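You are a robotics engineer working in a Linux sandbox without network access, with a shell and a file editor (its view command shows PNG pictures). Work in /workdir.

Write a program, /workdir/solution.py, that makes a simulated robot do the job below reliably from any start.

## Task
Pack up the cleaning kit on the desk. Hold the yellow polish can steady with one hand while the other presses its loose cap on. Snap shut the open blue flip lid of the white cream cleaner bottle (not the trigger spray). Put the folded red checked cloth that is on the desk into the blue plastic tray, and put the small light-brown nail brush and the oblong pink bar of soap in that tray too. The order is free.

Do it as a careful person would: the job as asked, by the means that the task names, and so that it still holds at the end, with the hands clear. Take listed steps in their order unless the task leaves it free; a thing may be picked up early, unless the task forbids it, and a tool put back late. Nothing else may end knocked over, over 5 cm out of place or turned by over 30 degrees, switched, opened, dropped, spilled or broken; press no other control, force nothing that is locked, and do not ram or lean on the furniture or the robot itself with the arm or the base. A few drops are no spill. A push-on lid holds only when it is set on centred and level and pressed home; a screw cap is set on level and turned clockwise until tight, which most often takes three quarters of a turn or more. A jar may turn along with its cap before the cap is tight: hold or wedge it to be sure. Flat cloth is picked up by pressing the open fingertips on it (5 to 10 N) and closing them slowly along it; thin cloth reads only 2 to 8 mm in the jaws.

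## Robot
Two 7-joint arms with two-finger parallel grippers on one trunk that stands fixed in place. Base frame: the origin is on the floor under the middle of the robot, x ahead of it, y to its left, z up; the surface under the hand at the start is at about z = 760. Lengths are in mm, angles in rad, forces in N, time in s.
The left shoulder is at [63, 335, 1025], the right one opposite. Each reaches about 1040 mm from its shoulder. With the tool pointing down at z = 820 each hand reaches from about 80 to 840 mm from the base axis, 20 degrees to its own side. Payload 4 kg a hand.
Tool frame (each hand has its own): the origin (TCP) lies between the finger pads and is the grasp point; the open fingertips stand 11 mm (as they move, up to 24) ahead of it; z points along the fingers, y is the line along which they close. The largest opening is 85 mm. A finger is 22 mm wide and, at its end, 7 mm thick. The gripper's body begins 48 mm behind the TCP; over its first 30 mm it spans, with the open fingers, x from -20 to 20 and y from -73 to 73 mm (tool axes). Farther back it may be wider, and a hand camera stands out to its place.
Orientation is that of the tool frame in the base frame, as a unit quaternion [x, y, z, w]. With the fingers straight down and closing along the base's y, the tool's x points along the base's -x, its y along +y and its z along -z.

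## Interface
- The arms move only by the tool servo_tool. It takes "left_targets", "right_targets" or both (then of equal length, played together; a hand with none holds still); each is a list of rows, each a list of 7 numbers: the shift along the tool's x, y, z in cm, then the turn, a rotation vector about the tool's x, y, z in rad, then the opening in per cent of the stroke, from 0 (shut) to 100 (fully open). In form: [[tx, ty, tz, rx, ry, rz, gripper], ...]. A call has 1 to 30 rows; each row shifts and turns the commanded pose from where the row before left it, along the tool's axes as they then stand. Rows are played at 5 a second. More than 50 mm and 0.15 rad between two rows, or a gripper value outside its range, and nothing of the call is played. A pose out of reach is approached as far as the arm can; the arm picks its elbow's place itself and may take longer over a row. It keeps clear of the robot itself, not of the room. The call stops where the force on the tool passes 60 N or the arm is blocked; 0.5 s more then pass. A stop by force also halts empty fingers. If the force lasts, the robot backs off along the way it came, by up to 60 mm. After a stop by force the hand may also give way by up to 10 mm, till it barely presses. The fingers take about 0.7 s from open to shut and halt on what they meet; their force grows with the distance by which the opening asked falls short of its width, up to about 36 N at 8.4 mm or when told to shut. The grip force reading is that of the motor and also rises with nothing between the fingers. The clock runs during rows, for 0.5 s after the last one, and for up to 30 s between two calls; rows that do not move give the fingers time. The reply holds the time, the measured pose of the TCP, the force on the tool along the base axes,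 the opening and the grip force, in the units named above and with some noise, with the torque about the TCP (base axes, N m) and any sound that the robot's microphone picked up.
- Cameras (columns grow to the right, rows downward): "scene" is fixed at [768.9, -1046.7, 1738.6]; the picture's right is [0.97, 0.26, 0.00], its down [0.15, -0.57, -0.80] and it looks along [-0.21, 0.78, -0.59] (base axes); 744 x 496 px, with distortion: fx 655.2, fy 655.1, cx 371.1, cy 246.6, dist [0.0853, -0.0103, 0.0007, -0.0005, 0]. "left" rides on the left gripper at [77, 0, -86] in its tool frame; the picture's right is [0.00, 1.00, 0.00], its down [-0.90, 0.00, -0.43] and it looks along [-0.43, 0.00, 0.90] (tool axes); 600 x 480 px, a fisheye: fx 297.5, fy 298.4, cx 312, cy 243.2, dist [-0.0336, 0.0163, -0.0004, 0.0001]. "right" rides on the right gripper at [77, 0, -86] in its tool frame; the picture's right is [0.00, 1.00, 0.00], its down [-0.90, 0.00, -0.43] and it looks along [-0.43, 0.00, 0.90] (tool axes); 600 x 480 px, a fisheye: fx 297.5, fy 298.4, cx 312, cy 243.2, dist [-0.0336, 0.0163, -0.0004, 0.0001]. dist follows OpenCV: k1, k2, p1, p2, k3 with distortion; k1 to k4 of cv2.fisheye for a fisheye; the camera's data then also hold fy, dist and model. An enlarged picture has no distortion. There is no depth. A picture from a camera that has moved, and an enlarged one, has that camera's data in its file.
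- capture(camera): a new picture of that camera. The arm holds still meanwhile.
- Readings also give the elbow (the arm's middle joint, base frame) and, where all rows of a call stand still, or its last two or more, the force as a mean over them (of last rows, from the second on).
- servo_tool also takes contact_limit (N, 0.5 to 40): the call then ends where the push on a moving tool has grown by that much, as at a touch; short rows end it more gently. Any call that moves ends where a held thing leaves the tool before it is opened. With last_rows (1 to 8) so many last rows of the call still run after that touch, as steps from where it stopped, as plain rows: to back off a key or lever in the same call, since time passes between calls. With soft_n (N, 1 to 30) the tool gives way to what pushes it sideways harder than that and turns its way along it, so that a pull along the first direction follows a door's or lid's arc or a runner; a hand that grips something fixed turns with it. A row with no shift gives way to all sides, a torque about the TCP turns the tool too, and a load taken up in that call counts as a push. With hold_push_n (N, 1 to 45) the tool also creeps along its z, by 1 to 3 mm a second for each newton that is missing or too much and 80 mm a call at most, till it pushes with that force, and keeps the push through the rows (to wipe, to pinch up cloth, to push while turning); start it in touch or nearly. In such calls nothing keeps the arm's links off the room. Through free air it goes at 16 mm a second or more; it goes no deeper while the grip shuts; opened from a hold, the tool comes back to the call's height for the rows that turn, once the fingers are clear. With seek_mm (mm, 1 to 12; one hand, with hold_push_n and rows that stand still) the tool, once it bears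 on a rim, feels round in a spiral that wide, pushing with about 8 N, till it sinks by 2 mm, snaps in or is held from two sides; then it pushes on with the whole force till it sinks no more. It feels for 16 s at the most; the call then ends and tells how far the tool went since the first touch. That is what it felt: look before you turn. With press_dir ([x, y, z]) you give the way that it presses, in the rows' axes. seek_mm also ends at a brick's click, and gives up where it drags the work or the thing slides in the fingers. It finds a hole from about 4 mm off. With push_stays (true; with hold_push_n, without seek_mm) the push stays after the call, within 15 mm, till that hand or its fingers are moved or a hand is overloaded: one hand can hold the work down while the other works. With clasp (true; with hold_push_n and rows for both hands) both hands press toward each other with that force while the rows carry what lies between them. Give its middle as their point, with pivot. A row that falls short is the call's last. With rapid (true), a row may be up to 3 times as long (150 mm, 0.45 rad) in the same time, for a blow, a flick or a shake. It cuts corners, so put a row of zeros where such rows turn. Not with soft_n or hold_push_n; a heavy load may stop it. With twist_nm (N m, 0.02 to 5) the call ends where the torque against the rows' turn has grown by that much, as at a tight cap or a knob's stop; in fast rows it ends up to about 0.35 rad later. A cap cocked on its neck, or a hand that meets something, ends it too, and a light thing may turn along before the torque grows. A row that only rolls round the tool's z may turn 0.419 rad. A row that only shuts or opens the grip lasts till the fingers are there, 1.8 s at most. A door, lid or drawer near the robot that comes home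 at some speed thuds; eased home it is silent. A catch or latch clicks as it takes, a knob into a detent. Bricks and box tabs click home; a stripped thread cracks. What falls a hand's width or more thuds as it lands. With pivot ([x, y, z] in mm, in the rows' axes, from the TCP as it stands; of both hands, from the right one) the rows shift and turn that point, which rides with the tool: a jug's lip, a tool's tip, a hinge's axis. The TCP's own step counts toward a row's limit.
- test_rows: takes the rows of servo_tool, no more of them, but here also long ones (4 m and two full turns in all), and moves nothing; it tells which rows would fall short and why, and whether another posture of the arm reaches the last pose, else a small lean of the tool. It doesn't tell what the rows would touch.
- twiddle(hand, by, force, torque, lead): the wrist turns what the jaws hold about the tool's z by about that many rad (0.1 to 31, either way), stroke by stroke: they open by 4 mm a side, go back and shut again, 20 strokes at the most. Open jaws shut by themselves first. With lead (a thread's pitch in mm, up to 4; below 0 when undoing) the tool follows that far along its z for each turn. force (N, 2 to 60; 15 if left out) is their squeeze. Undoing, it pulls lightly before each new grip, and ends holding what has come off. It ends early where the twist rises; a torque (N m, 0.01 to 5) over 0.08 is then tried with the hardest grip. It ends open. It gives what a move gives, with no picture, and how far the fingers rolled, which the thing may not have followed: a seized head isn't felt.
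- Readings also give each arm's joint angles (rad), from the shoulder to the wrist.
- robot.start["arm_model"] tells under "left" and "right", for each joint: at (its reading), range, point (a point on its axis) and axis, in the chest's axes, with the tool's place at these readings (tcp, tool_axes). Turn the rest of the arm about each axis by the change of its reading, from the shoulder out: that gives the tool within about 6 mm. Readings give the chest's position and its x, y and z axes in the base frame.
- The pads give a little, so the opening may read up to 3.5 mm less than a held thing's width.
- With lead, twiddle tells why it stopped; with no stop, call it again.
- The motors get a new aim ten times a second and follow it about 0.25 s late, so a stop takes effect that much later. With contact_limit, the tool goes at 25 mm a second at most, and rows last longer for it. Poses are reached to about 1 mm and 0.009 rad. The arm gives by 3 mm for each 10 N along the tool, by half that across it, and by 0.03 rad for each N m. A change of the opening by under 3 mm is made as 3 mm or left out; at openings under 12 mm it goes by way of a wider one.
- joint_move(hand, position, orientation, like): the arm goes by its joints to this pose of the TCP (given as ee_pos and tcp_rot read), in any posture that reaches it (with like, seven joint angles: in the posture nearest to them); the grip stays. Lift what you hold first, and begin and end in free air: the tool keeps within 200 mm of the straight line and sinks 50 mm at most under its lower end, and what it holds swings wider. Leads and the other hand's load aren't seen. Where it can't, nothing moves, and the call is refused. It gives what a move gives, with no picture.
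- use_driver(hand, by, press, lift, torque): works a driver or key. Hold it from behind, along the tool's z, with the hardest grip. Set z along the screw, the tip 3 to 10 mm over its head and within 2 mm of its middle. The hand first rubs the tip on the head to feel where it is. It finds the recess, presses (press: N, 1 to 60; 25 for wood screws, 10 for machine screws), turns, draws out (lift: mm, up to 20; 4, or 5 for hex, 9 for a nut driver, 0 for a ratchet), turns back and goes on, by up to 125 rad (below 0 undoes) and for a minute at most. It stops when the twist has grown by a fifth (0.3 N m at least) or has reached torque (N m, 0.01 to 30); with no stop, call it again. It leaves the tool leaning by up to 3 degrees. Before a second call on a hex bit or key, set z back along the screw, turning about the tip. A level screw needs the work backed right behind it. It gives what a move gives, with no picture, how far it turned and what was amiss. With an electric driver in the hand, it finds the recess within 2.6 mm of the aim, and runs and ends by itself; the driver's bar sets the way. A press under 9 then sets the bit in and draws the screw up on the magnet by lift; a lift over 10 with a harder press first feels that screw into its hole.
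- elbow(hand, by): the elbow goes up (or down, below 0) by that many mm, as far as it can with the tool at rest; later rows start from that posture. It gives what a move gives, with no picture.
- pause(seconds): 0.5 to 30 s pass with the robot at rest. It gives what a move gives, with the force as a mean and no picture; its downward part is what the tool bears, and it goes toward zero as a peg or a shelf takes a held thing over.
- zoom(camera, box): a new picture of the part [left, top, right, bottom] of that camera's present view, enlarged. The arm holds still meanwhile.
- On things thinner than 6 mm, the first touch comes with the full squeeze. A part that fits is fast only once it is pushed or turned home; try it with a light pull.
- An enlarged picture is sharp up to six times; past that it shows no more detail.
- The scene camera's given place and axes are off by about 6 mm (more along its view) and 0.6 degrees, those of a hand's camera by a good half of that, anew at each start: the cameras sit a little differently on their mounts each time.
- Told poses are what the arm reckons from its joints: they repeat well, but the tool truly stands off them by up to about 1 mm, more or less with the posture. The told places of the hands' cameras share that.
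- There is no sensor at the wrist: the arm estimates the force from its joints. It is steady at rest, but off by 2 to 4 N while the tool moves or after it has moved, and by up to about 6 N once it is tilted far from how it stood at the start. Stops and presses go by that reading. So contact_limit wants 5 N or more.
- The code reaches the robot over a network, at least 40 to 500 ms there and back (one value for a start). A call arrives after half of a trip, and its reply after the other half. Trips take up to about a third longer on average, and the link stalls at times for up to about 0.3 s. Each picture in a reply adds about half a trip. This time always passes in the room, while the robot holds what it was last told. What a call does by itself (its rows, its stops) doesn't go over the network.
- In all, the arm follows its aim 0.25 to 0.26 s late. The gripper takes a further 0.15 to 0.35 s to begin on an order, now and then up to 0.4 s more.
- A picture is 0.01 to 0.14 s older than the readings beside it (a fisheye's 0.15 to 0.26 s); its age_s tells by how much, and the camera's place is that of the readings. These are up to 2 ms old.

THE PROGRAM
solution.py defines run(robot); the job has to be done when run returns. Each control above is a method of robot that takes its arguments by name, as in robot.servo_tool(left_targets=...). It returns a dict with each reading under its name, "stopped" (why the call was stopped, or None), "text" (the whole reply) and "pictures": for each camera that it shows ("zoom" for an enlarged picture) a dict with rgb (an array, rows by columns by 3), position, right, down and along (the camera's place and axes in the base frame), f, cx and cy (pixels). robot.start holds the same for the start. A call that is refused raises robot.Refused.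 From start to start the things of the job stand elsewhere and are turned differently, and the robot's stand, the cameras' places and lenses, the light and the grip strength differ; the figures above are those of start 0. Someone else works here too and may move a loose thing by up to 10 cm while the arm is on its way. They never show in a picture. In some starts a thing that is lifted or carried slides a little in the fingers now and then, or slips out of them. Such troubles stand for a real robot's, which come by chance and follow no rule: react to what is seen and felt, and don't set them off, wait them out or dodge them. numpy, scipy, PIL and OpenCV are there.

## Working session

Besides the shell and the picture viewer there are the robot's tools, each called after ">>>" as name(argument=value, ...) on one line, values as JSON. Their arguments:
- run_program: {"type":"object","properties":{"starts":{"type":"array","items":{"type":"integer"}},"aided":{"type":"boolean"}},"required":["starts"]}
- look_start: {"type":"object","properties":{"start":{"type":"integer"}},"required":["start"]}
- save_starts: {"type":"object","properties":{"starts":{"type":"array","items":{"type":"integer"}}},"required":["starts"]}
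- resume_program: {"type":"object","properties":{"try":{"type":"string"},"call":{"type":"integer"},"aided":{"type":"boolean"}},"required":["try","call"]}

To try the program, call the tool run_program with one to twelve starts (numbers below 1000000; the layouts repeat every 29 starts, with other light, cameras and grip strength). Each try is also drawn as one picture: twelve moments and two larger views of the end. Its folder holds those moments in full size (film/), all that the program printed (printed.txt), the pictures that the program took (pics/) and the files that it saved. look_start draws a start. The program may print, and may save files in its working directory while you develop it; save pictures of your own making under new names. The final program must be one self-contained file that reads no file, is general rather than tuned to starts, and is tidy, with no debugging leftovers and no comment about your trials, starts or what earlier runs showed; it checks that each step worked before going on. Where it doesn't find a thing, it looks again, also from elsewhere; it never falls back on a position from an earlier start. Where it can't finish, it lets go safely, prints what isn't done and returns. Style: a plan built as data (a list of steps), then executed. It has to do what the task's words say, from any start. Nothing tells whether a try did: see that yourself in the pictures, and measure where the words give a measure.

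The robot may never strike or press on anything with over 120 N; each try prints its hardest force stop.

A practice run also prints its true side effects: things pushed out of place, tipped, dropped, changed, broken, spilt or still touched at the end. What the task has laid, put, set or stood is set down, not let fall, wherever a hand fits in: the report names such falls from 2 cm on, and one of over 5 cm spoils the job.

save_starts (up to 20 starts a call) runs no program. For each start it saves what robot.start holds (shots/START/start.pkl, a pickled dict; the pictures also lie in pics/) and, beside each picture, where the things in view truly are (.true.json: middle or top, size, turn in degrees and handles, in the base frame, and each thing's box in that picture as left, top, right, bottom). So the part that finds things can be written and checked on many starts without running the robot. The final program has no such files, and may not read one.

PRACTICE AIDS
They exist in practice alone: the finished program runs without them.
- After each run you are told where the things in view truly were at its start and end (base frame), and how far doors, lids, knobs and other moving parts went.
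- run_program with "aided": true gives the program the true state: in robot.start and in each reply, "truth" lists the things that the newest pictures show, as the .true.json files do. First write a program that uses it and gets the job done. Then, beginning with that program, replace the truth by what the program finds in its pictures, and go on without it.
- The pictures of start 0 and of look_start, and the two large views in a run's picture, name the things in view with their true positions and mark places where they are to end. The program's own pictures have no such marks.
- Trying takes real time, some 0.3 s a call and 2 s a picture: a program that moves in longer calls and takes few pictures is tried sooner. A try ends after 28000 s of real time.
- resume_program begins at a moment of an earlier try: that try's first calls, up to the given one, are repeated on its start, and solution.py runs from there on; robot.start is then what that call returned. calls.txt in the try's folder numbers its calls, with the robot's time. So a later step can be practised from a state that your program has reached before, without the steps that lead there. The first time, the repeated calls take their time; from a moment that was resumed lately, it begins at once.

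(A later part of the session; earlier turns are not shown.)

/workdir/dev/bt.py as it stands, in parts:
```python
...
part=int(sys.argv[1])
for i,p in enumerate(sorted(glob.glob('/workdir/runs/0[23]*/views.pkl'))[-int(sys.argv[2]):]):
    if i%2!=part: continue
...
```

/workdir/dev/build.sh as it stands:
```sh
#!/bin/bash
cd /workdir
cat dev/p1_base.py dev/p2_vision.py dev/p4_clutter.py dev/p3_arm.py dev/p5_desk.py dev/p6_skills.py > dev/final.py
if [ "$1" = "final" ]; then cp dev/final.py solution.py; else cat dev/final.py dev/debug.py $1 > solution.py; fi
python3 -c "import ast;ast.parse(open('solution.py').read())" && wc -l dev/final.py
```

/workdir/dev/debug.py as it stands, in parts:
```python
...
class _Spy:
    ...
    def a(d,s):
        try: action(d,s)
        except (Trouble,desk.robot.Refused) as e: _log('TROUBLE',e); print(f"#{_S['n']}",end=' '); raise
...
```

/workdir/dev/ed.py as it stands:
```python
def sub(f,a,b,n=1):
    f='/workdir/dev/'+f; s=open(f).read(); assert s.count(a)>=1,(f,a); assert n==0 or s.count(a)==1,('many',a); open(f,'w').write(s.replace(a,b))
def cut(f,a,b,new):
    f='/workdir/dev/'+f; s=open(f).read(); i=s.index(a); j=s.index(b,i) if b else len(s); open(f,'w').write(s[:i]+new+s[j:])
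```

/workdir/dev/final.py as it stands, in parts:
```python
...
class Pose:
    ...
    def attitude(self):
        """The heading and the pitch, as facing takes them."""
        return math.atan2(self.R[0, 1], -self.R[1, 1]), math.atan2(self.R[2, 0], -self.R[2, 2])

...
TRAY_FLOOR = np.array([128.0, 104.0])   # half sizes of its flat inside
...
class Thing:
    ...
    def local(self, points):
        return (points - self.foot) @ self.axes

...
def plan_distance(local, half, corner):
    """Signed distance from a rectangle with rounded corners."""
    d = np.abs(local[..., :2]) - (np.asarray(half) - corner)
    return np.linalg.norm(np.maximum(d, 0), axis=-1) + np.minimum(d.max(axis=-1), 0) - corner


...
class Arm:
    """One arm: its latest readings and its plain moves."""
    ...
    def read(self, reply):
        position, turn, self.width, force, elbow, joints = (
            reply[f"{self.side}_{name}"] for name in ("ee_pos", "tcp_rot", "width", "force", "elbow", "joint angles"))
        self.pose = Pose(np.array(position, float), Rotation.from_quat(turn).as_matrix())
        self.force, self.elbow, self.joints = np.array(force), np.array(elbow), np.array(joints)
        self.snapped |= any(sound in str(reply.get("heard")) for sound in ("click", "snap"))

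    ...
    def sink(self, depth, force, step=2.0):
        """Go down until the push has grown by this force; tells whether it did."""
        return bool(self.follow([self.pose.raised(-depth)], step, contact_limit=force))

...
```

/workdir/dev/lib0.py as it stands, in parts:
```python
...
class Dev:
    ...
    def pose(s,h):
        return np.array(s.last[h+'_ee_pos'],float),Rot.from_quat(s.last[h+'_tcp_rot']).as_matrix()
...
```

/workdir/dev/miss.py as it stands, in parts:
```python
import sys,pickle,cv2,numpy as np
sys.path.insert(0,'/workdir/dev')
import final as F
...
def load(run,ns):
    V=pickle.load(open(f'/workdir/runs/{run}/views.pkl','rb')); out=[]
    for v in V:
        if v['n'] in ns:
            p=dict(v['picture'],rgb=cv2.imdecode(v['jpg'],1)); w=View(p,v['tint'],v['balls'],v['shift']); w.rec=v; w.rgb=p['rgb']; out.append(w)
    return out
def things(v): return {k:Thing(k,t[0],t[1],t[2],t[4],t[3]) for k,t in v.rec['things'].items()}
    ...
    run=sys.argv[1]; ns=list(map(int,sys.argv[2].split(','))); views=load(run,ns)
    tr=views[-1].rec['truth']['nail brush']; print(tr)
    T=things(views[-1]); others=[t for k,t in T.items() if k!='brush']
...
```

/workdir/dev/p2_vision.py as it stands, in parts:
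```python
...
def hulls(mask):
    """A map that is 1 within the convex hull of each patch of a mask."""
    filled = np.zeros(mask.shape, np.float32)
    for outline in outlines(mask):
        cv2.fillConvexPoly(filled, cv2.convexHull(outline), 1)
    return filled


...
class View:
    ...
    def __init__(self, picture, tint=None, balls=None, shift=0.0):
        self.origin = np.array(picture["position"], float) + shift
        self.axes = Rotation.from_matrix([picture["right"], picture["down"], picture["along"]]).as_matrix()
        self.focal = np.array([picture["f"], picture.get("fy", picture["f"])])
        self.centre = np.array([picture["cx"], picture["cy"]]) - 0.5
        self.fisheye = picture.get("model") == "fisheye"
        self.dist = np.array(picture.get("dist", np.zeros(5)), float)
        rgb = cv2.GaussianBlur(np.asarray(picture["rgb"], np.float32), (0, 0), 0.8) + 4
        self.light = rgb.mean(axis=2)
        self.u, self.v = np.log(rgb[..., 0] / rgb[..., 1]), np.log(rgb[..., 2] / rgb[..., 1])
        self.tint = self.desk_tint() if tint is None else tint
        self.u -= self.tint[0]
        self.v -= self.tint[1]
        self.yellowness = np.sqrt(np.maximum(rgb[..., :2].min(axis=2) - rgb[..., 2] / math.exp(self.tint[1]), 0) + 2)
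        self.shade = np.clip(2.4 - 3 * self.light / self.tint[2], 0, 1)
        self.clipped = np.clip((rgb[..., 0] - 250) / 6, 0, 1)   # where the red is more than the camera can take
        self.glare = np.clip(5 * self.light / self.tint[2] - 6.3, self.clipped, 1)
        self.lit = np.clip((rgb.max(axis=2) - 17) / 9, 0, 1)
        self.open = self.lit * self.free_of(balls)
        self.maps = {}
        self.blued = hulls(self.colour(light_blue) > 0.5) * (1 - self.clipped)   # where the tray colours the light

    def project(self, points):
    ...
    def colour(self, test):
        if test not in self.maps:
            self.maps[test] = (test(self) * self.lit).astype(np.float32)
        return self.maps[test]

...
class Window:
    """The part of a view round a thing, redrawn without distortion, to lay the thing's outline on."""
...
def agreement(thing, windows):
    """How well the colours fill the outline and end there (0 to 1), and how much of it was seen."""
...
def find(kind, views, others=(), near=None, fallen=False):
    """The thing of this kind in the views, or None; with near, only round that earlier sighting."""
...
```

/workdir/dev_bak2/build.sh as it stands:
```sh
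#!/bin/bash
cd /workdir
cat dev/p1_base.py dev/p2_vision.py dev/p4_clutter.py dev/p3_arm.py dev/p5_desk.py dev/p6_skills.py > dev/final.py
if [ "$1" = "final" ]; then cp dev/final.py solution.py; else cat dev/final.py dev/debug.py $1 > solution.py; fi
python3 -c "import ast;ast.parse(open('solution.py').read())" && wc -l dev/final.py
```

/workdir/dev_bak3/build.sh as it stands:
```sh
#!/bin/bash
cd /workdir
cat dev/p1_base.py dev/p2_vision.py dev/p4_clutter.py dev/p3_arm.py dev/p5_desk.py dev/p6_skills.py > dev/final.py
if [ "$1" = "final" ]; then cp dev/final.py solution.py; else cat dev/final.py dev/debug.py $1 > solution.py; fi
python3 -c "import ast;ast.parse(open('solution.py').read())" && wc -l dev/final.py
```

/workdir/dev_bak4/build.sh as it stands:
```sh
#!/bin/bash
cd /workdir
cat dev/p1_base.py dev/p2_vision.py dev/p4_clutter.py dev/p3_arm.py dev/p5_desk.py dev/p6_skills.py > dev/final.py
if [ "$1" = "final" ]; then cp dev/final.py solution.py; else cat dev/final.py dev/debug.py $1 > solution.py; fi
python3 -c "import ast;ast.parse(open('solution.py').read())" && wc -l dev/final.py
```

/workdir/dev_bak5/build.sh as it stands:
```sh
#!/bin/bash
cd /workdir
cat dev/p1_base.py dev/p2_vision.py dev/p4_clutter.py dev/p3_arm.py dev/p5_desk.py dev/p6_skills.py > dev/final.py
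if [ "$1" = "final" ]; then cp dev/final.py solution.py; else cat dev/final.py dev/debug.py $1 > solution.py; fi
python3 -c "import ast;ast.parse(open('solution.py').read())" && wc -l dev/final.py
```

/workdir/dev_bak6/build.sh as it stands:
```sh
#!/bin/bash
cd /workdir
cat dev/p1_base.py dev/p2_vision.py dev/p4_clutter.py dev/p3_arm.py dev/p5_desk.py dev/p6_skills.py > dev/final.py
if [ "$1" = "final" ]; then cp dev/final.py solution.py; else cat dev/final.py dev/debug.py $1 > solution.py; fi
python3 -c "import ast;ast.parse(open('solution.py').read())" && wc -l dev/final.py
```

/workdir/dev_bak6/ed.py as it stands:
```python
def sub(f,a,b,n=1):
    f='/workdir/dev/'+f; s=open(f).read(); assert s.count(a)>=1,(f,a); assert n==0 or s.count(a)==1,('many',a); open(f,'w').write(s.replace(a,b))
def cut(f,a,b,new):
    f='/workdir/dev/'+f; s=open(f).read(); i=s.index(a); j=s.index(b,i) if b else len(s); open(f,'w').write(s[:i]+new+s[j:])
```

View /workdir/view/a.png

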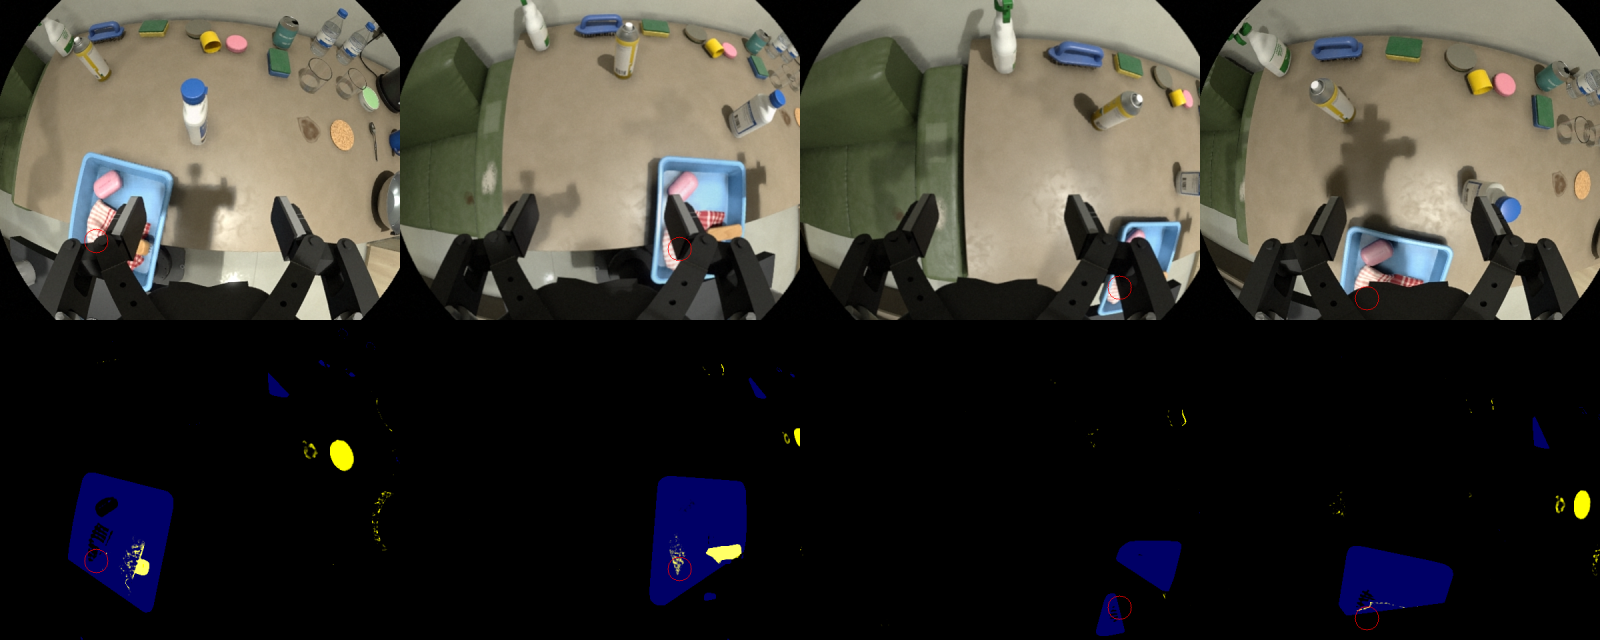

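```bash
cd /workdir && python3 - <<'E'
exec(open('/workdir/dev/ed.py').read())
sub('p2_vision.py','''        self.blued = hulls(self.colour(light_blue) > 0.5) * (1 - self.clipped)   # where the tray colours the light
''','''        tray = hulls(self.colour(light_blue) > 0.5) * self.open
        self.blued = tray * (1 - self.clipped)                  # where the tray's walls colour the light
''')
E
dev/build.sh
cat > dev/bf.py <<'E'
# false brush hits in a tray that holds none
import sys,glob,re
sys.path.insert(0,'/workdir/dev')
from miss import *
part=int(sys.argv[1])
for i,p in enumerate(sorted(glob.glob('/workdir/runs/0[23]*/views.pkl'))[-int(sys.argv[2]):]):
    if i%2!=part: continue
    run=p.split('/')[-2]; V=pickle.load(open(p,'rb')); ns=[v['n'] for v in V]
    for m in re.finditer(r'see#(\d+) soap ([34]) ',open(p.replace('views.pkl','log.txt')).read()):
        n,k=int(m[1]),int(m[2]); use=[x for x in ns if x<=n][-k:]
        last=[v for v in V if v['n']==use[-1]][0]; tr=last['truth'].get('nail brush')
        if not tr or 'tray' not in last['things']: continue
        views=load(run,use); T=things(views[-1]); others=[t for kk,t in T.items() if kk!='brush']
        c=np.array(tr['centre'])
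        if plan_distance(T['tray'].local(c),TRAY_FLOOR,12)<0: continue
        t=find('brush',views,others,Thing('brush',T['tray'].foot),True)
        print(run,n,k,'NONE' if not t else 'e%.0f tip%d q%.2f in%.0f'%(np.linalg.norm((t.foot-c)[:2]),t.tipped,agreement(t,[Window(v,t,others,20) for v in views])[0],plan_distance(T['tray'].local(t.foot),TRAY_FLOOR,12)),flush=True)
E
(OMP_NUM_THREADS=1 timeout 570 python3 dev/bf.py 0 60 > /tmp/f0.txt 2>&1 & OMP_NUM_THREADS=1 timeout 570 python3 dev/bf.py 1 60 > /tmp/f1.txt 2>&1; wait); cat /tmp/f0.txt /tmp/f1.txt | wc -l; grep -hv NONE /tmp/f0.txt /tmp/f1.txt
```

```text
1781 dev/final.py
82
```

```bash
cd /workdir && (OMP_NUM_THREADS=1 timeout 570 python3 dev/bt.py 0 40 > /tmp/b0.txt 2>&1 & OMP_NUM_THREADS=1 timeout 570 python3 dev/bt.py 1 40 > /tmp/b1.txt 2>&1; wait); sort /tmp/b0.txt /tmp/b1.txt | cut -c1-90 > /tmp/b.txt; wc -l /tmp/b.txt; grep -v "tilt [0-7] | e[0-4] tip0.* -> e[0-4] tip0" /tmp/b.txt | grep -v "028_start51.*tip3.*tip3\|030_start109.* -> e[0-4]"; awk '{split($NF,a,"q"); split($(NF-4),b,"q"); if(a[2]!="" && b[2]!="" && a[2]<b[2]-0.015) print "WORSE",$0}' /tmp/b.txt
```

```text
94 /tmp/b.txt
024_start71 192 4 out tilt 180 | e5 tip2 q0.78 -> e5 tip2 q0.78
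024_start71 199 3 out tilt 180 | e2 tip2 q0.86 -> e2 tip2 q0.86
024_start71 225 3 IN tilt 175 | NONE -> e1 tip0 q0.67
024_start71 276 4 IN tilt 175 | NONE -> e26 tip3 q0.76
024_start71 296 4 IN tilt 175 | NONE -> e26 tip3 q0.79
024_start71 315 4 IN tilt 175 | NONE -> e25 tip3 q0.76
028_start49 103 3 out tilt 90 | e2 tip1 q0.92 -> e2 tip1 q0.92
028_start49 125 3 IN tilt 90 | e0 tip1 q0.90 -> e1 tip1 q0.94
028_start49 96 4 out tilt 90 | e1 tip1 q0.88 -> e1 tip1 q0.88
029_start80 156 3 IN tilt 33 | e1 tip3 q0.61 -> e2 tip3 q0.64
029_start80 187 4 IN tilt 33 | e46 tip3 q0.56 -> e46 tip3 q0.55
029_start80 244 4 IN tilt 33 | NONE -> NONE
029_start80 269 4 IN tilt 33 | NONE -> NONE
029_start80 352 4 IN tilt 33 | NONE -> NONE
030_start129 101 3 IN tilt 90 | e2 tip1 q0.94 -> e2 tip1 q0.95
```

```bash
cd /workdir && cat dev/p4_clutter.py && dev/build.sh final && awk 'length>120' solution.py | wc -l; grep -n -i "debug\|truth\|start [0-9]\|open(\|pickle\|TODO\|trial" solution.py; python3 -m pyflakes solution.py 2>&1 | head; cp solution.py final_v2.py; ls -d runs/*start* | sed 's/.*start//' | sort -n | uniq | tr '\n' ' '
```

```text
class Clutter:
    """Whatever else stands on the desk, and the wall: what is left when every line of sight that
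    ends on the bare desk is carved out of the room."""
    STEP, XS, YS, HEIGHT = 10, (200, 1250), (-800, 700), 300

    def __init__(self, views, things):
        bare, strange = [], []
        for view in views:
            known = np.zeros(view.light.shape, np.uint8)
            for thing in things:
                length, width, height = thing.size
                hull = [ring(length + 16, width + 16, thing.corner, z) for z in (0, height + 10)]
                pixels = view.project(thing.placed(np.vstack(hull))).astype(np.int32)
                cv2.fillConvexPoly(known, cv2.convexHull(pixels), 1)
            bare.append(view.colour(desk_brown) * view.open)
            strange.append((view.open - bare[-1]) * (1 - known))

        def shown(maps, height):
            spots = level(DESK + height, self.XS, self.YS, self.STEP)
            return np.array([view.sample(image, spots) > 0.6 for view, image in zip(views, maps)])

        top = ndimage.binary_opening(shown(bare, 0).sum(axis=0) >= 2, iterations=2)
        labels = ndimage.label(top)[0]
        top = labels == np.argmax(np.bincount(labels[top]))
        desk = np.zeros(top.shape, np.uint8)
        cv2.fillConvexPoly(desk, cv2.convexHull(np.argwhere(top)[:, ::-1].astype(np.int32)), 1)
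        self.inland = ndimage.distance_transform_edt(desk, self.STEP)
        standing = ndimage.binary_opening((self.inland > 20) & (shown(strange, 8).sum(axis=0) >= 2), np.ones((2, 2)))
        solid = np.zeros(top.shape + (45,), bool)
        for layer in range(self.HEIGHT // self.STEP):
            standing &= ~shown(bare, self.STEP * layer + 8).any(axis=0)
            solid[..., layer] = standing
        solid[np.flatnonzero(desk.any(axis=1))[-1] + 1:] = True
        self.field = ndimage.distance_transform_edt(~solid, self.STEP) - self.STEP / 2

    def look_up(self, table, points):
        cells = (points - [self.XS[0], self.YS[0], DESK + self.STEP / 2]) / self.STEP
        return ndimage.map_coordinates(table, np.moveaxis(cells, -1, 0)[:table.ndim], order=1, mode="nearest")

    def distance(self, points):
        return self.look_up(self.field, points)

    def edge_distance(self, points):
        """How far points lie in from the desk's edges."""
        return self.look_up(self.inland, points)
1781 dev/final.py
0
python3.13: No module named pyflakes
0 1 2 3 4 5 6 7 8 9 10 11 12 13 14 15 16 17 18 19 20 21 22 23 24 25 26 27 28 29 30 31 32 33 34 35 36 37 38 39 40 41 42 43 44 45 46 47 48 49 50 51 52 53 54 55 56 57 58 59 60 61 62 63 64 65 66 67 68 69 70 71 72 73 74 75 76 77 78 79 80 81 82 83 84 85 86 87 88 89 90 91 92 95 100 109 124 129 137 501 
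```

>>> run_program(starts=[609,610,611,612,613,614,615,616,617,618])

```text
start 609: the program ran to its end; ended at 315 s after 137 calls; force stops 0; side effects: none; picture: runs/031_start609/film.png
truly, at the start (base frame, mm): furniture polish can middle [682.0, -107.0, 857.0], turned 76.0 degrees; cream cleaner flip lid middle [570.0, -330.0, 987.0], turned to 80.0 degrees (shut 0.0, open 150.0); checked cloth middle [468.0, 177.0, 765.0], its own corners [[565.0, 81.0, 761.0], [553.0, 81.0, 768.0], [568.0, 123.0, 766.0], [564.0, 98.0, 764.0]], 25% lying open; blue plastic tray middle [443.0, -113.0, 790.0], turned -68.0 degrees; nail brush middle [795.0, 96.0, 777.0], turned 132.0 degrees; bar of soap middle [743.0, 220.0, 775.0], turned -20.0 degrees; cream cleaner middle [570.0, -350.0, 863.0], turned 0.0 degrees
truly, at the end (base frame, mm): furniture polish can middle [682.0, -107.0, 857.0], turned 76.0 degrees; cream cleaner flip lid middle [570.0, -350.0, 970.0], turned to -0.0 degrees (shut 0.0, open 150.0); checked cloth middle [486.0, -91.0, 780.0], its own corners [[483.0, -160.0, 765.0], [470.0, -151.0, 766.0], [443.0, -172.0, 773.0], [446.0, -176.0, 765.0]], 17% lying open; blue plastic tray middle [443.0, -113.0, 790.0], turned -68.0 degrees; nail brush middle [344.0, -86.0, 781.0], turned -23.0 degrees; bar of soap middle [373.0, -161.0, 779.0], turned 22.0 degrees; cream cleaner middle [570.0, -350.0, 863.0], turned 0.0 degrees; lid middle [682.0, -107.0, 950.0], turned -108.0 degrees; spray bottle trigger middle [894.0, 244.0, 985.0], turned to -0.0 degrees (shut 0.0, open 20.0)
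truly, parts that move: cream cleaner flip lid turns from 0 (shut) to 150 (open) degrees: 80 at the start, 0 to 80 on the way, -0 at the end; spray bottle trigger turns from 0 (shut) to 20 (open) degrees: -0 at the start, -0 to -0 on the way, -0 at the end; left desk drawer slides from 0 (shut) to 380 (open) mm: 0 at the start, 0 to 0 on the way, 0 at the end
All done.

start 610: the program ran to its end; ended at 328 s after 135 calls; force stops 0; side effects: none; picture: runs/031_start610/film.png
truly, at the start (base frame, mm): furniture polish can middle [797.0, 71.0, 857.0], turned -53.0 degrees; cream cleaner flip lid middle [620.0, -280.0, 987.0], turned to 80.0 degrees (shut 0.0, open 150.0); checked cloth middle [518.0, 227.0, 765.0], its own corners [[615.0, 131.0, 761.0], [603.0, 131.0, 768.0], [618.0, 173.0, 766.0], [614.0, 148.0, 764.0]], 25% lying open; blue plastic tray middle [577.0, -97.0, 790.0], turned -97.0 degrees; nail brush middle [783.0, 158.0, 777.0], turned -20.0 degrees; bar of soap middle [792.0, 360.0, 775.0], turned 75.0 degrees; cream cleaner middle [620.0, -300.0, 863.0], turned 0.0 degrees
truly, at the end (base frame, mm): furniture polish can middle [798.0, 71.0, 857.0], turned -53.0 degrees; cream cleaner flip lid middle [620.0, -300.0, 970.0], turned to -0.0 degrees (shut 0.0, open 150.0); checked cloth middle [524.0, -87.0, 780.0], its own corners [[526.0, -191.0, 771.0], [485.0, -143.0, 765.0], [456.0, -155.0, 783.0], [441.0, -150.0, 784.0]], 18% lying open; blue plastic tray middle [577.0, -97.0, 790.0], turned -97.0 degrees; nail brush middle [649.0, -158.0, 781.0], turned -67.0 degrees; bar of soap middle [652.0, -51.0, 779.0], turned -67.0 degrees; cream cleaner middle [620.0, -300.0, 863.0], turned 0.0 degrees
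truly, parts that move: cream cleaner flip lid turns from 0 (shut) to 150 (open) degrees: 80 at the start, -0 to 80 on the way, -0 at the end; spray bottle trigger turns from 0 (shut) to 20 (open) degrees: -0 at the start, -0 to -0 on the way, -0 at the end
the soap is not quite where it was
All done.

start 611: the program ran to its end; ended at 288 s after 130 calls; force stops 0; side effects: none; picture: runs/031_start611/film.png
truly, at the start (base frame, mm): furniture polish can middle [770.0, 24.0, 857.0], turned -85.0 degrees; cream cleaner flip lid middle [570.0, -230.0, 987.0], turned to 80.0 degrees (shut 0.0, open 150.0); checked cloth middle [468.0, 277.0, 765.0], its own corners [[565.0, 181.0, 761.0], [553.0, 181.0, 768.0], [568.0, 223.0, 766.0], [564.0, 198.0, 764.0]], 25% lying open; blue plastic tray middle [529.0, -35.0, 790.0], turned 94.0 degrees; nail brush middle [691.0, 395.0, 777.0], turned 72.0 degrees; bar of soap middle [812.0, 153.0, 775.0], turned -38.0 degrees; cream cleaner middle [570.0, -250.0, 863.0], turned 0.0 degrees
truly, at the end (base frame, mm): furniture polish can middle [771.0, 23.0, 857.0], turned -85.0 degrees; cream cleaner flip lid middle [570.0, -250.0, 970.0], turned to -0.0 degrees (shut 0.0, open 150.0); checked cloth middle [474.0, -34.0, 780.0], its own corners [[453.0, -113.0, 765.0], [446.0, -99.0, 765.0], [412.0, -108.0, 788.0], [406.0, -108.0, 774.0]], 18% lying open; blue plastic tray middle [529.0, -35.0, 790.0], turned 94.0 degrees; nail brush middle [611.0, -78.0, 781.0], turned -41.0 degrees; bar of soap middle [605.0, 12.0, 779.0], turned -55.0 degrees; cream cleaner middle [570.0, -250.0, 863.0], turned 0.0 degrees; spray bottle trigger middle [894.0, 344.0, 985.0], turned to -0.0 degrees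 (shut 0.0, open 20.0); tumbler middle [770.0, -580.0, 806.0], turned 0.0 degrees; coaster middle [610.0, -690.0, 763.0], turned 0.0 degrees
truly, parts that move: cream cleaner flip lid turns from 0 (shut) to 150 (open) degrees: 80 at the start, -0 to 80 on the way, -0 at the end; spray bottle trigger turns from 0 (shut) to 20 (open) degrees: -0 at the start, -0 to -0 on the way, -0 at the end
All done.

start 612: the program ran to its end; ended at 313 s after 131 calls; force stops 0; side effects: none; picture: runs/031_start612/film.png
truly, at the start (base frame, mm): furniture polish can middle [834.0, -109.0, 857.0], turned -45.0 degrees; cream cleaner flip lid middle [570.0, -330.0, 987.0], turned to 80.0 degrees (shut 0.0, open 150.0); checked cloth middle [468.0, 177.0, 765.0], its own corners [[565.0, 81.0, 761.0], [553.0, 81.0, 768.0], [568.0, 123.0, 766.0], [564.0, 98.0, 764.0]], 25% lying open; blue plastic tray middle [472.0, -110.0, 790.0], turned 178.0 degrees; nail brush middle [727.0, 93.0, 777.0], turned -64.0 degrees; bar of soap middle [839.0, 127.0, 775.0], turned 17.0 degrees; cream cleaner middle [570.0, -350.0, 863.0], turned 0.0 degrees
truly, at the end (base frame, mm): furniture polish can middle [834.0, -109.0, 857.0], turned -45.0 degrees; cream cleaner flip lid middle [570.0, -350.0, 970.0], turned to -0.0 degrees (shut 0.0, open 150.0); checked cloth middle [472.0, -60.0, 782.0], its own corners [[567.0, -14.0, 769.0], [531.0, -87.0, 765.0], [553.0, -109.0, 770.0], [553.0, -100.0, 765.0]], 15% lying open; blue plastic tray middle [472.0, -110.0, 790.0], turned 178.0 degrees; nail brush middle [418.0, -188.0, 781.0], turned -136.0 degrees; bar of soap middle [513.0, -188.0, 779.0], turned -60.0 degrees; cream cleaner middle [570.0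, -350.0, 863.0], turned 0.0 degrees; spray bottle trigger middle [894.0, 244.0, 985.0], turned to -0.0 degrees (shut 0.0, open 20.0)
truly, parts that move: cream cleaner flip lid turns from 0 (shut) to 150 (open) degrees: 80 at the start, -0 to 80 on the way, -0 at the end; spray bottle trigger turns from 0 (shut) to 20 (open) degrees: -0 at the start, -0 to -0 on the way, -0 at the end
All done.

start 613: the program ran to its end; ended at 288 s after 136 calls; force stops 0; side effects: none; picture: runs/031_start613/film.png
truly, at the start (base frame, mm): furniture polish can middle [798.0, 111.0, 857.0], turned -116.0 degrees; cream cleaner flip lid middle [570.0, -280.0, 987.0], turned to 80.0 degrees (shut 0.0, open 150.0); checked cloth middle [468.0, 227.0, 765.0], its own corners [[565.0, 131.0, 761.0], [553.0, 131.0, 768.0], [568.0, 173.0, 766.0], [564.0, 148.0, 764.0]], 25% lying open; blue plastic tray middle [483.0, -66.0, 790.0], turned 168.0 degrees; nail brush middle [722.0, 5.0, 777.0], turned -56.0 degrees; bar of soap middle [769.0, 200.0, 775.0], turned -178.0 degrees; cream cleaner middle [570.0, -300.0, 863.0], turned 0.0 degrees
truly, at the end (base frame, mm): furniture polish can middle [799.0, 112.0, 857.0], turned -116.0 degrees; cream cleaner flip lid middle [570.0, -300.0, 970.0], turned to -0.0 degrees (shut 0.0, open 150.0); checked cloth middle [494.0, -15.0, 781.0], its own corners [[559.0, -54.0, 765.0], [554.0, -50.0, 767.0], [558.0, -88.0, 775.0], [558.0, -87.0, 766.0]], 17% lying open; blue plastic tray middle [483.0, -66.0, 790.0], turned 169.0 degrees; nail brush middle [416.0, -132.0, 781.0], turned -57.0 degrees; bar of soap middle [504.0, -152.0, 779.0], turned 110.0 degrees; cream cleaner middle [570.0, -300.0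, 863.0], turned 0.0 degrees; spray bottle trigger middle [894.0, 294.0, 985.0], turned to -0.0 degrees (shut 0.0, open 20.0); tumbler middle [770.0, -630.0, 806.0], turned 0.0 degrees
truly, parts that move: cream cleaner flip lid turns from 0 (shut) to 150 (open) degrees: 80 at the start, -0 to 80 on the way, -0 at the end; spray bottle trigger turns from 0 (shut) to 20 (open) degrees: -0 at the start, -0 to -0 on the way, -0 at the end
All done.

start 614: the program ran to its end; ended at 460 s after 204 calls; force stops 0; side effects: none; picture: runs/031_start614/film.png
truly, at the start (base frame, mm): furniture polish can middle [924.0, 212.0, 857.0], turned 145.0 degrees; cream cleaner flip lid middle [670.0, -230.0, 987.0], turned to 80.0 degrees (shut 0.0, open 150.0); checked cloth middle [568.0, 277.0, 765.0], its own corners [[665.0, 181.0, 761.0], [653.0, 181.0, 768.0], [668.0, 223.0, 766.0], [664.0, 198.0, 764.0]], 25% lying open; blue plastic tray middle [567.0, -35.0, 790.0], turned 96.0 degrees; nail brush middle [788.0, 29.0, 777.0], turned 76.0 degrees; bar of soap middle [843.0, 371.0, 775.0], turned 13.0 degrees
truly, at the end (base frame, mm): furniture polish can middle [925.0, 212.0, 857.0], turned 145.0 degrees; cream cleaner flip lid middle [670.0, -250.0, 970.0], turned to -0.0 degrees (shut 0.0, open 150.0); checked cloth middle [512.0, -39.0, 779.0], its own corners [[523.0, -141.0, 769.0], [476.0, -98.0, 766.0], [498.0, -136.0, 781.0], [471.0, -136.0, 769.0]], 15% lying open; blue plastic tray middle [567.0, -35.0, 790.0], turned 96.0 degrees; nail brush middle [650.0, -84.0, 781.0], turned -47.0 degrees; bar of soap middle [644.0, -12.0, 779.0], turned -9.0 degrees; cream cleaner middle [670.0, -250.0, 863.0], turned 0.0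 degrees
truly, parts that move: cream cleaner flip lid turns from 0 (shut) to 150 (open) degrees: 80 at the start, -0 to 80 on the way, -0 at the end; spray bottle trigger turns from 0 (shut) to 20 (open) degrees: -0 at the start, -0 to -0 on the way, -0 at the end; left desk drawer slides from 0 (shut) to 380 (open) mm: 0 at the start, 0 to 0 on the way, 0 at the end
the soap is not quite where it was
the left hand was stopped: stopped in row 5 (left hand): the held thing left the tool; the commanded pose is now the measured one
the left hand was stopped: stopped in row 5 (left hand): the held thing left the tool; the commanded pose is now the measured one
All done.

start 615: the program ran to its end; ended at 298 s after 133 calls; force stops 0; side effects: none; picture: runs/031_start615/film.png
truly, at the start (base frame, mm): furniture polish can middle [690.0, 168.0, 857.0], turned 40.0 degrees; cream cleaner flip lid middle [620.0, -280.0, 987.0], turned to 80.0 degrees (shut 0.0, open 150.0); checked cloth middle [518.0, 227.0, 765.0], its own corners [[615.0, 131.0, 761.0], [603.0, 131.0, 768.0], [618.0, 173.0, 766.0], [614.0, 148.0, 764.0]], 25% lying open; blue plastic tray middle [487.0, -38.0, 790.0], turned -2.0 degrees; nail brush middle [847.0, 98.0, 777.0], turned -38.0 degrees; bar of soap middle [709.0, 49.0, 775.0], turned -22.0 degrees; cream cleaner middle [620.0, -300.0, 863.0], turned 0.0 degrees
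truly, at the end (base frame, mm): furniture polish can middle [690.0, 168.0, 857.0], turned 40.0 degrees; cream cleaner flip lid middle [620.0, -300.0, 970.0], turned to -0.0 degrees (shut 0.0, open 150.0); checked cloth middle [488.0, 14.0, 782.0], its own corners [[583.0, 58.0, 769.0], [543.0, -4.0, 766.0], [554.0, -53.0, 770.0], [554.0, -58.0, 766.0]], 16% lying open; blue plastic tray middle [487.0, -38.0, 790.0], turned -2.0 degrees; nail brush middle [434.0, -114.0, 781.0], turned -137.0 degrees; bar of soap middle [522.0, -122.0, 779.0], turned -61.0 degrees; cream cleaner middle [620.0, -300.0, 863.0], turned 0.0 degrees; lid middle [690.0, 168.0, 950.0], turned 15.0 degrees
truly, parts that move: cream cleaner flip lid turns from 0 (shut) to 150 (open) degrees: 80 at the start, -0 to 80 on the way, -0 at the end; spray bottle trigger turns from 0 (shut) to 20 (open) degrees: -0 at the start, -0 to -0 on the way, -0 at the end
All done.

start 616: the program ran to its end; ended at 344 s after 142 calls; force stops 0; side effects: none; picture: runs/031_start616/film.png
truly, at the start (base frame, mm): furniture polish can middle [780.0, 29.0, 857.0], turned 167.0 degrees; cream cleaner flip lid middle [620.0, -280.0, 987.0], turned to 80.0 degrees (shut 0.0, open 150.0); checked cloth middle [518.0, 227.0, 765.0], its own corners [[615.0, 131.0, 761.0], [603.0, 131.0, 768.0], [618.0, 173.0, 766.0], [614.0, 148.0, 764.0]], 25% lying open; blue plastic tray middle [442.0, -87.0, 790.0], turned 177.0 degrees; nail brush middle [775.0, 178.0, 777.0], turned -149.0 degrees; bar of soap middle [836.0, 302.0, 775.0], turned 58.0 degrees; cream cleaner middle [620.0, -300.0, 863.0], turned 0.0 degrees
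truly, at the end (base frame, mm): furniture polish can middle [779.0, 28.0, 857.0], turned 166.0 degrees; cream cleaner flip lid middle [620.0, -300.0, 970.0], turned to 0.0 degrees (shut 0.0, open 150.0); checked cloth middle [442.0, -43.0, 779.0], its own corners [[539.0, -33.0, 769.0], [500.0, -85.0, 766.0], [536.0, -73.0, 792.0], [533.0, -96.0, 778.0]], 16% lying open; blue plastic tray middle [442.0, -87.0, 790.0], turned 177.0 degrees; nail brush middle [382.0, -163.0, 781.0], turned 42.0 degrees; bar of soap middle [459.0, -164.0, 779.0], turned -136.0 degrees; cream cleaner middle [620.0, -300.0, 863.0], turned 0.0 degrees
truly, parts that move: cream cleaner flip lid turns from 0 (shut) to 150 (open) degrees: 80 at the start, 0 to 80 on the way, 0 at the end; spray bottle trigger turns from 0 (shut) to 20 (open) degrees: -0 at the start, -0 to -0 on the way, -0 at the end
the brush is not quite where it was
All done.

start 617: the program ran to its end; ended at 340 s after 154 calls; force stops 0; side effects: none; picture: runs/031_start617/film.png
truly, at the start (base frame, mm): furniture polish can middle [732.0, -226.0, 857.0], turned -81.0 degrees; cream cleaner flip lid middle [570.0, -280.0, 987.0], turned to 80.0 degrees (shut 0.0, open 150.0); checked cloth middle [468.0, 227.0, 765.0], its own corners [[565.0, 131.0, 761.0], [553.0, 131.0, 768.0], [568.0, 173.0, 766.0], [564.0, 148.0, 764.0]], 25% lying open; blue plastic tray middle [503.0, -97.0, 790.0], turned -7.0 degrees; nail brush middle [756.0, 148.0, 777.0], turned 93.0 degrees; bar of soap middle [782.0, 266.0, 775.0], turned 15.0 degrees; cream cleaner middle [570.0, -300.0, 863.0], turned 0.0 degrees
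truly, at the end (base frame, mm): furniture polish can middle [732.0, -226.0, 857.0], turned -81.0 degrees; cream cleaner flip lid middle [570.0, -300.0, 970.0], turned to -0.0 degrees (shut 0.0, open 150.0); checked cloth middle [505.0, -45.0, 781.0], its own corners [[581.0, -55.0, 765.0], [582.0, -59.0, 766.0], [576.0, -107.0, 766.0], [562.0, -113.0, 765.0]], 17% lying open; blue plastic tray middle [504.0, -97.0, 790.0], turned -7.0 degrees; nail brush middle [560.0, -171.0, 781.0], turned 128.0 degrees; bar of soap middle [479.0, -172.0, 779.0], turned -66.0 degrees; cream cleaner middle [570.0, -300.0, 863.0], turned 0.0 degrees; lid middle [732.0, -226.0, 950.0], turned 19.0 degrees; spray bottle trigger middle [894.0, 294.0, 985.0], turned to -0.0 degrees (shut 0.0, open 20.0); tumbler middle [770.0, -630.0, 806.0], turned 0.0 degrees
truly, parts that move: cream cleaner flip lid turns from 0 (shut) to 150 (open) degrees: 80 at the start, -0 to 80 on the way, -0 at the end; spray bottle trigger turns from 0 (shut) to 20 (open) degrees: -0 at the start, -0 to -0 on the way, -0 at the end
the soap is not quite where it was
All done.

start 618: the program ran to its end; ended at 304 s after 134 calls; force stops 0; side effects: nail brush was let fall 3 cm into its place; picture: runs/031_start618/film.png
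truly, at the start (base frame, mm): furniture polish can middle [862.0, -50.0, 857.0], turned 83.0 degrees; cream cleaner flip lid middle [620.0, -330.0, 987.0], turned to 80.0 degrees (shut 0.0, open 150.0); checked cloth middle [518.0, 177.0, 765.0], its own corners [[615.0, 81.0, 761.0], [603.0, 81.0, 768.0], [618.0, 123.0, 766.0], [614.0, 98.0, 764.0]], 25% lying open; blue plastic tray middle [454.0, -78.0, 790.0], turned -90.0 degrees; nail brush middle [853.0, 234.0, 777.0], turned 49.0 degrees; bar of soap middle [692.0, 195.0, 775.0], turned -84.0 degrees
truly, at the end (base frame, mm): furniture polish can middle [862.0, -50.0, 857.0], turned 84.0 degrees; cream cleaner flip lid middle [620.0, -350.0, 970.0], turned to -0.0 degrees (shut 0.0, open 150.0); checked cloth middle [397.0, -71.0, 781.0], its own corners [[406.0, -173.0, 774.0], [366.0, -116.0, 765.0], [328.0, -131.0, 773.0], [333.0, -111.0, 765.0]], 17% lying open; blue plastic tray middle [454.0, -78.0, 790.0], turned -90.0 degrees; nail brush middle [521.0, -135.0, 781.0], turned -31.0 degrees; bar of soap middle [533.0, -54.0, 779.0], turned -16.0 degrees; cream cleaner middle [620.0, -350.0, 863.0], turned 0.0 degrees
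truly, parts that move: cream cleaner flip lid turns from 0 (shut) to 150 (open) degrees: 80 at the start, -0 to 80 on the way, -0 at the end; spray bottle trigger turns from 0 (shut) to 20 (open) degrees: -0 at the start, -0 to -0 on the way, -0 at the end
the soap is not quite where it was
All done.
```

```bash
cd /workdir && cat > dev/ends.py <<'E'
import sys,glob,cv2,numpy as np
ims=[]
for d in sorted(glob.glob(f'/workdir/runs/{sys.argv[1]}_start*')):
    f=sorted(glob.glob(d+'/film/*'))[-1]; im=cv2.imread(f); im=cv2.resize(im,(520,int(520*im.shape[0]/im.shape[1])),interpolation=cv2.INTER_AREA)
    cv2.putText(im,d.split('start')[-1],(8,im.shape[0]-8),0,.7,(0,255,255),2); ims.append(im)
while len(ims)%3: ims.append(np.zeros_like(ims[0]))
cv2.imwrite('/workdir/view/a.png',np.vstack([np.hstack(ims[i:i+3]) for i in range(0,len(ims),3)]))
E
python3 dev/ends.py 031; ls runs/031_start618/film; sed -n 80,104p runs/031_start618/calls.txt | cut -c1-220
```

```text
00_0s.png
01_26s.png
02_46s.png
03_62s.png
04_84s.png
05_116s.png
06_133s.png
07_160s.png
08_190s.png
09_225s.png
10_264s.png
11_304s.png
80 177.8 s capture
81 179.8 s servo_tool
82 183.3 s servo_tool
83 183.4 s capture
84 186.6 s servo_tool
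85 186.8 s capture
86 189.6 s servo_tool
87 191.9 s servo_tool
88 193.3 s servo_tool
89 199.9 s servo_tool
90 200.1 s capture
91 200.3 s capture
92 205.3 s servo_tool
93 206.6 s servo_tool
94 208.8 s servo_tool
95 210.4 s servo_tool
96 212.1 s servo_tool
97 214.0 s servo_tool
98 214.2 s capture
99 216.0 s servo_tool
100 216.1 s capture
101 217.9 s servo_tool
102 218.1 s capture
103 224.8 s servo_tool
104 232.4 s joint_move
```

View /workdir/view/a.png

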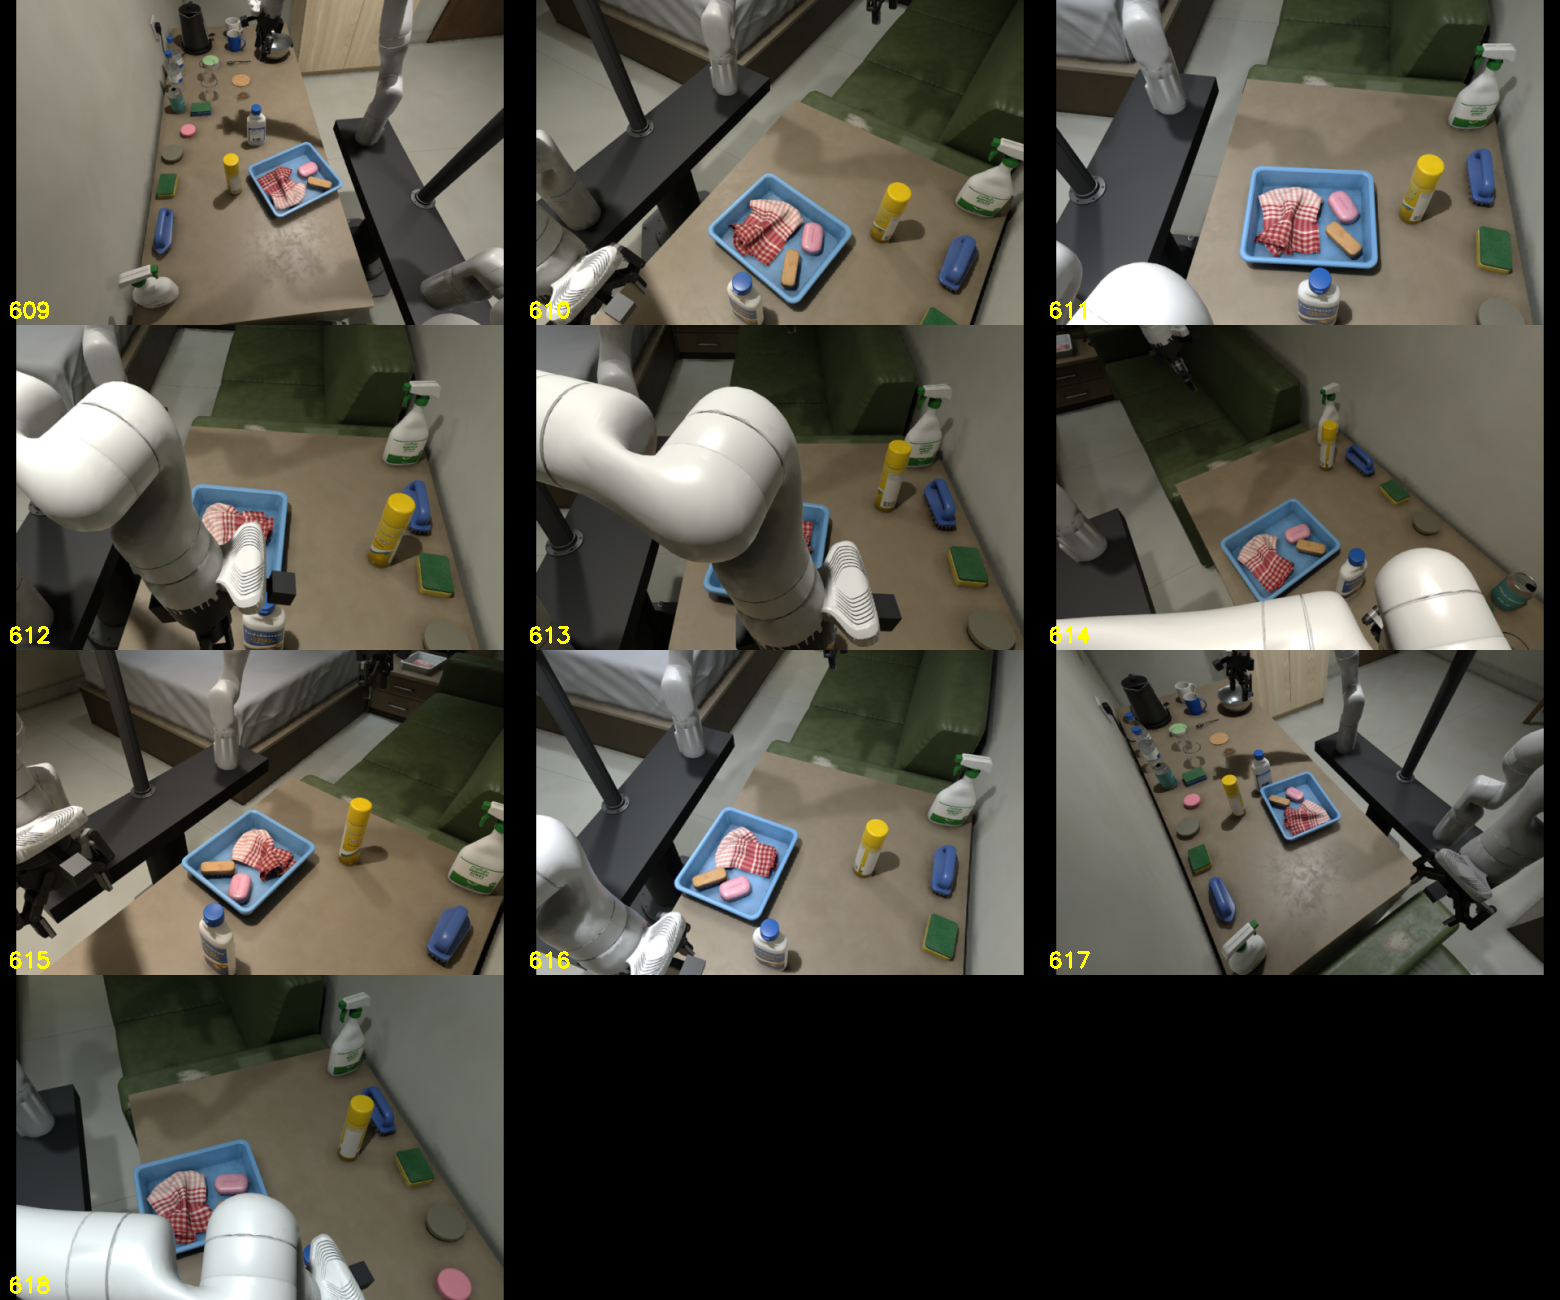

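```bash
cd /workdir && dev/build.sh
```

```text
1781 dev/final.py
```

>>> run_program(starts=[618], aided=true)

```text
start 618: the program ran to its end; ended at 299 s after 132 calls; force stops 0; side effects: none; picture: runs/032_start618/film.png
truly, at the start (base frame, mm): furniture polish can middle [862.0, -50.0, 857.0], turned 83.0 degrees; cream cleaner flip lid middle [620.0, -330.0, 987.0], turned to 80.0 degrees (shut 0.0, open 150.0); checked cloth middle [518.0, 177.0, 765.0], its own corners [[615.0, 81.0, 761.0], [603.0, 81.0, 768.0], [618.0, 123.0, 766.0], [614.0, 98.0, 764.0]], 25% lying open; blue plastic tray middle [454.0, -78.0, 790.0], turned -90.0 degrees; nail brush middle [853.0, 234.0, 777.0], turned 49.0 degrees; bar of soap middle [692.0, 195.0, 775.0], turned -84.0 degrees
truly, at the end (base frame, mm): furniture polish can middle [863.0, -50.0, 857.0], turned 84.0 degrees; cream cleaner flip lid middle [620.0, -350.0, 970.0], turned to -0.0 degrees (shut 0.0, open 150.0); checked cloth middle [397.0, -71.0, 782.0], its own corners [[413.0, -178.0, 772.0], [375.0, -115.0, 765.0], [325.0, -127.0, 775.0], [327.0, -112.0, 765.0]], 15% lying open; blue plastic tray middle [454.0, -78.0, 790.0], turned -90.0 degrees; nail brush middle [531.0, -22.0, 781.0], turned 44.0 degrees; bar of soap middle [533.0, -99.0, 779.0], turned -2.0 degrees; cream cleaner middle [620.0, -350.0, 863.0], turned 0.0 degrees
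truly, parts that move: cream cleaner flip lid turns from 0 (shut) to 150 (open) degrees: 80 at the start, -0 to 80 on the way, -0 at the end; spray bottle trigger turns from 0 (shut) to 20 (open) degrees: -0 at the start, -0 to -0 on the way, -0 at the end
All done.
```

```bash
cd /workdir && cat > dev/probe1.py <<'E'

def run(robot):
    arm = Arm(robot, "left"); arm.asked = 0
    def tell(tag):
        r = robot.capture(camera="left"); arm.read(r)
        t = [t for t in r["truth"] if t["name"] == "nail brush"]
        print(tag, np.round(arm.pose.p, 1), np.round(np.degrees(arm.pose.attitude())), np.round(arm.force, 1), arm.width,
              t and {k: t[0][k] for k in ("centre", "yaw", "tilt", "foot_top_z")})
    tell("at")
    for i in range(5):
        print(arm.sink(6, 6, step=3)); tell(i)
E
cat dev/final.py dev/probe1.py > solution.py; ls runs/031_start618/pics | tail -40 | head -24
```

```text
079_left.json
079_left.png
082_left.json
082_left.png
088_left.json
088_left.png
089_right.json
089_right.png
097_left.json
097_left.png
099_left.json
099_left.png
102_left.json
102_left.png
105_left.json
105_left.png
107_left.json
107_left.png
114_left.json
114_left.png
115_right.json
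115_right.png
123_left.json
123_left.png
```

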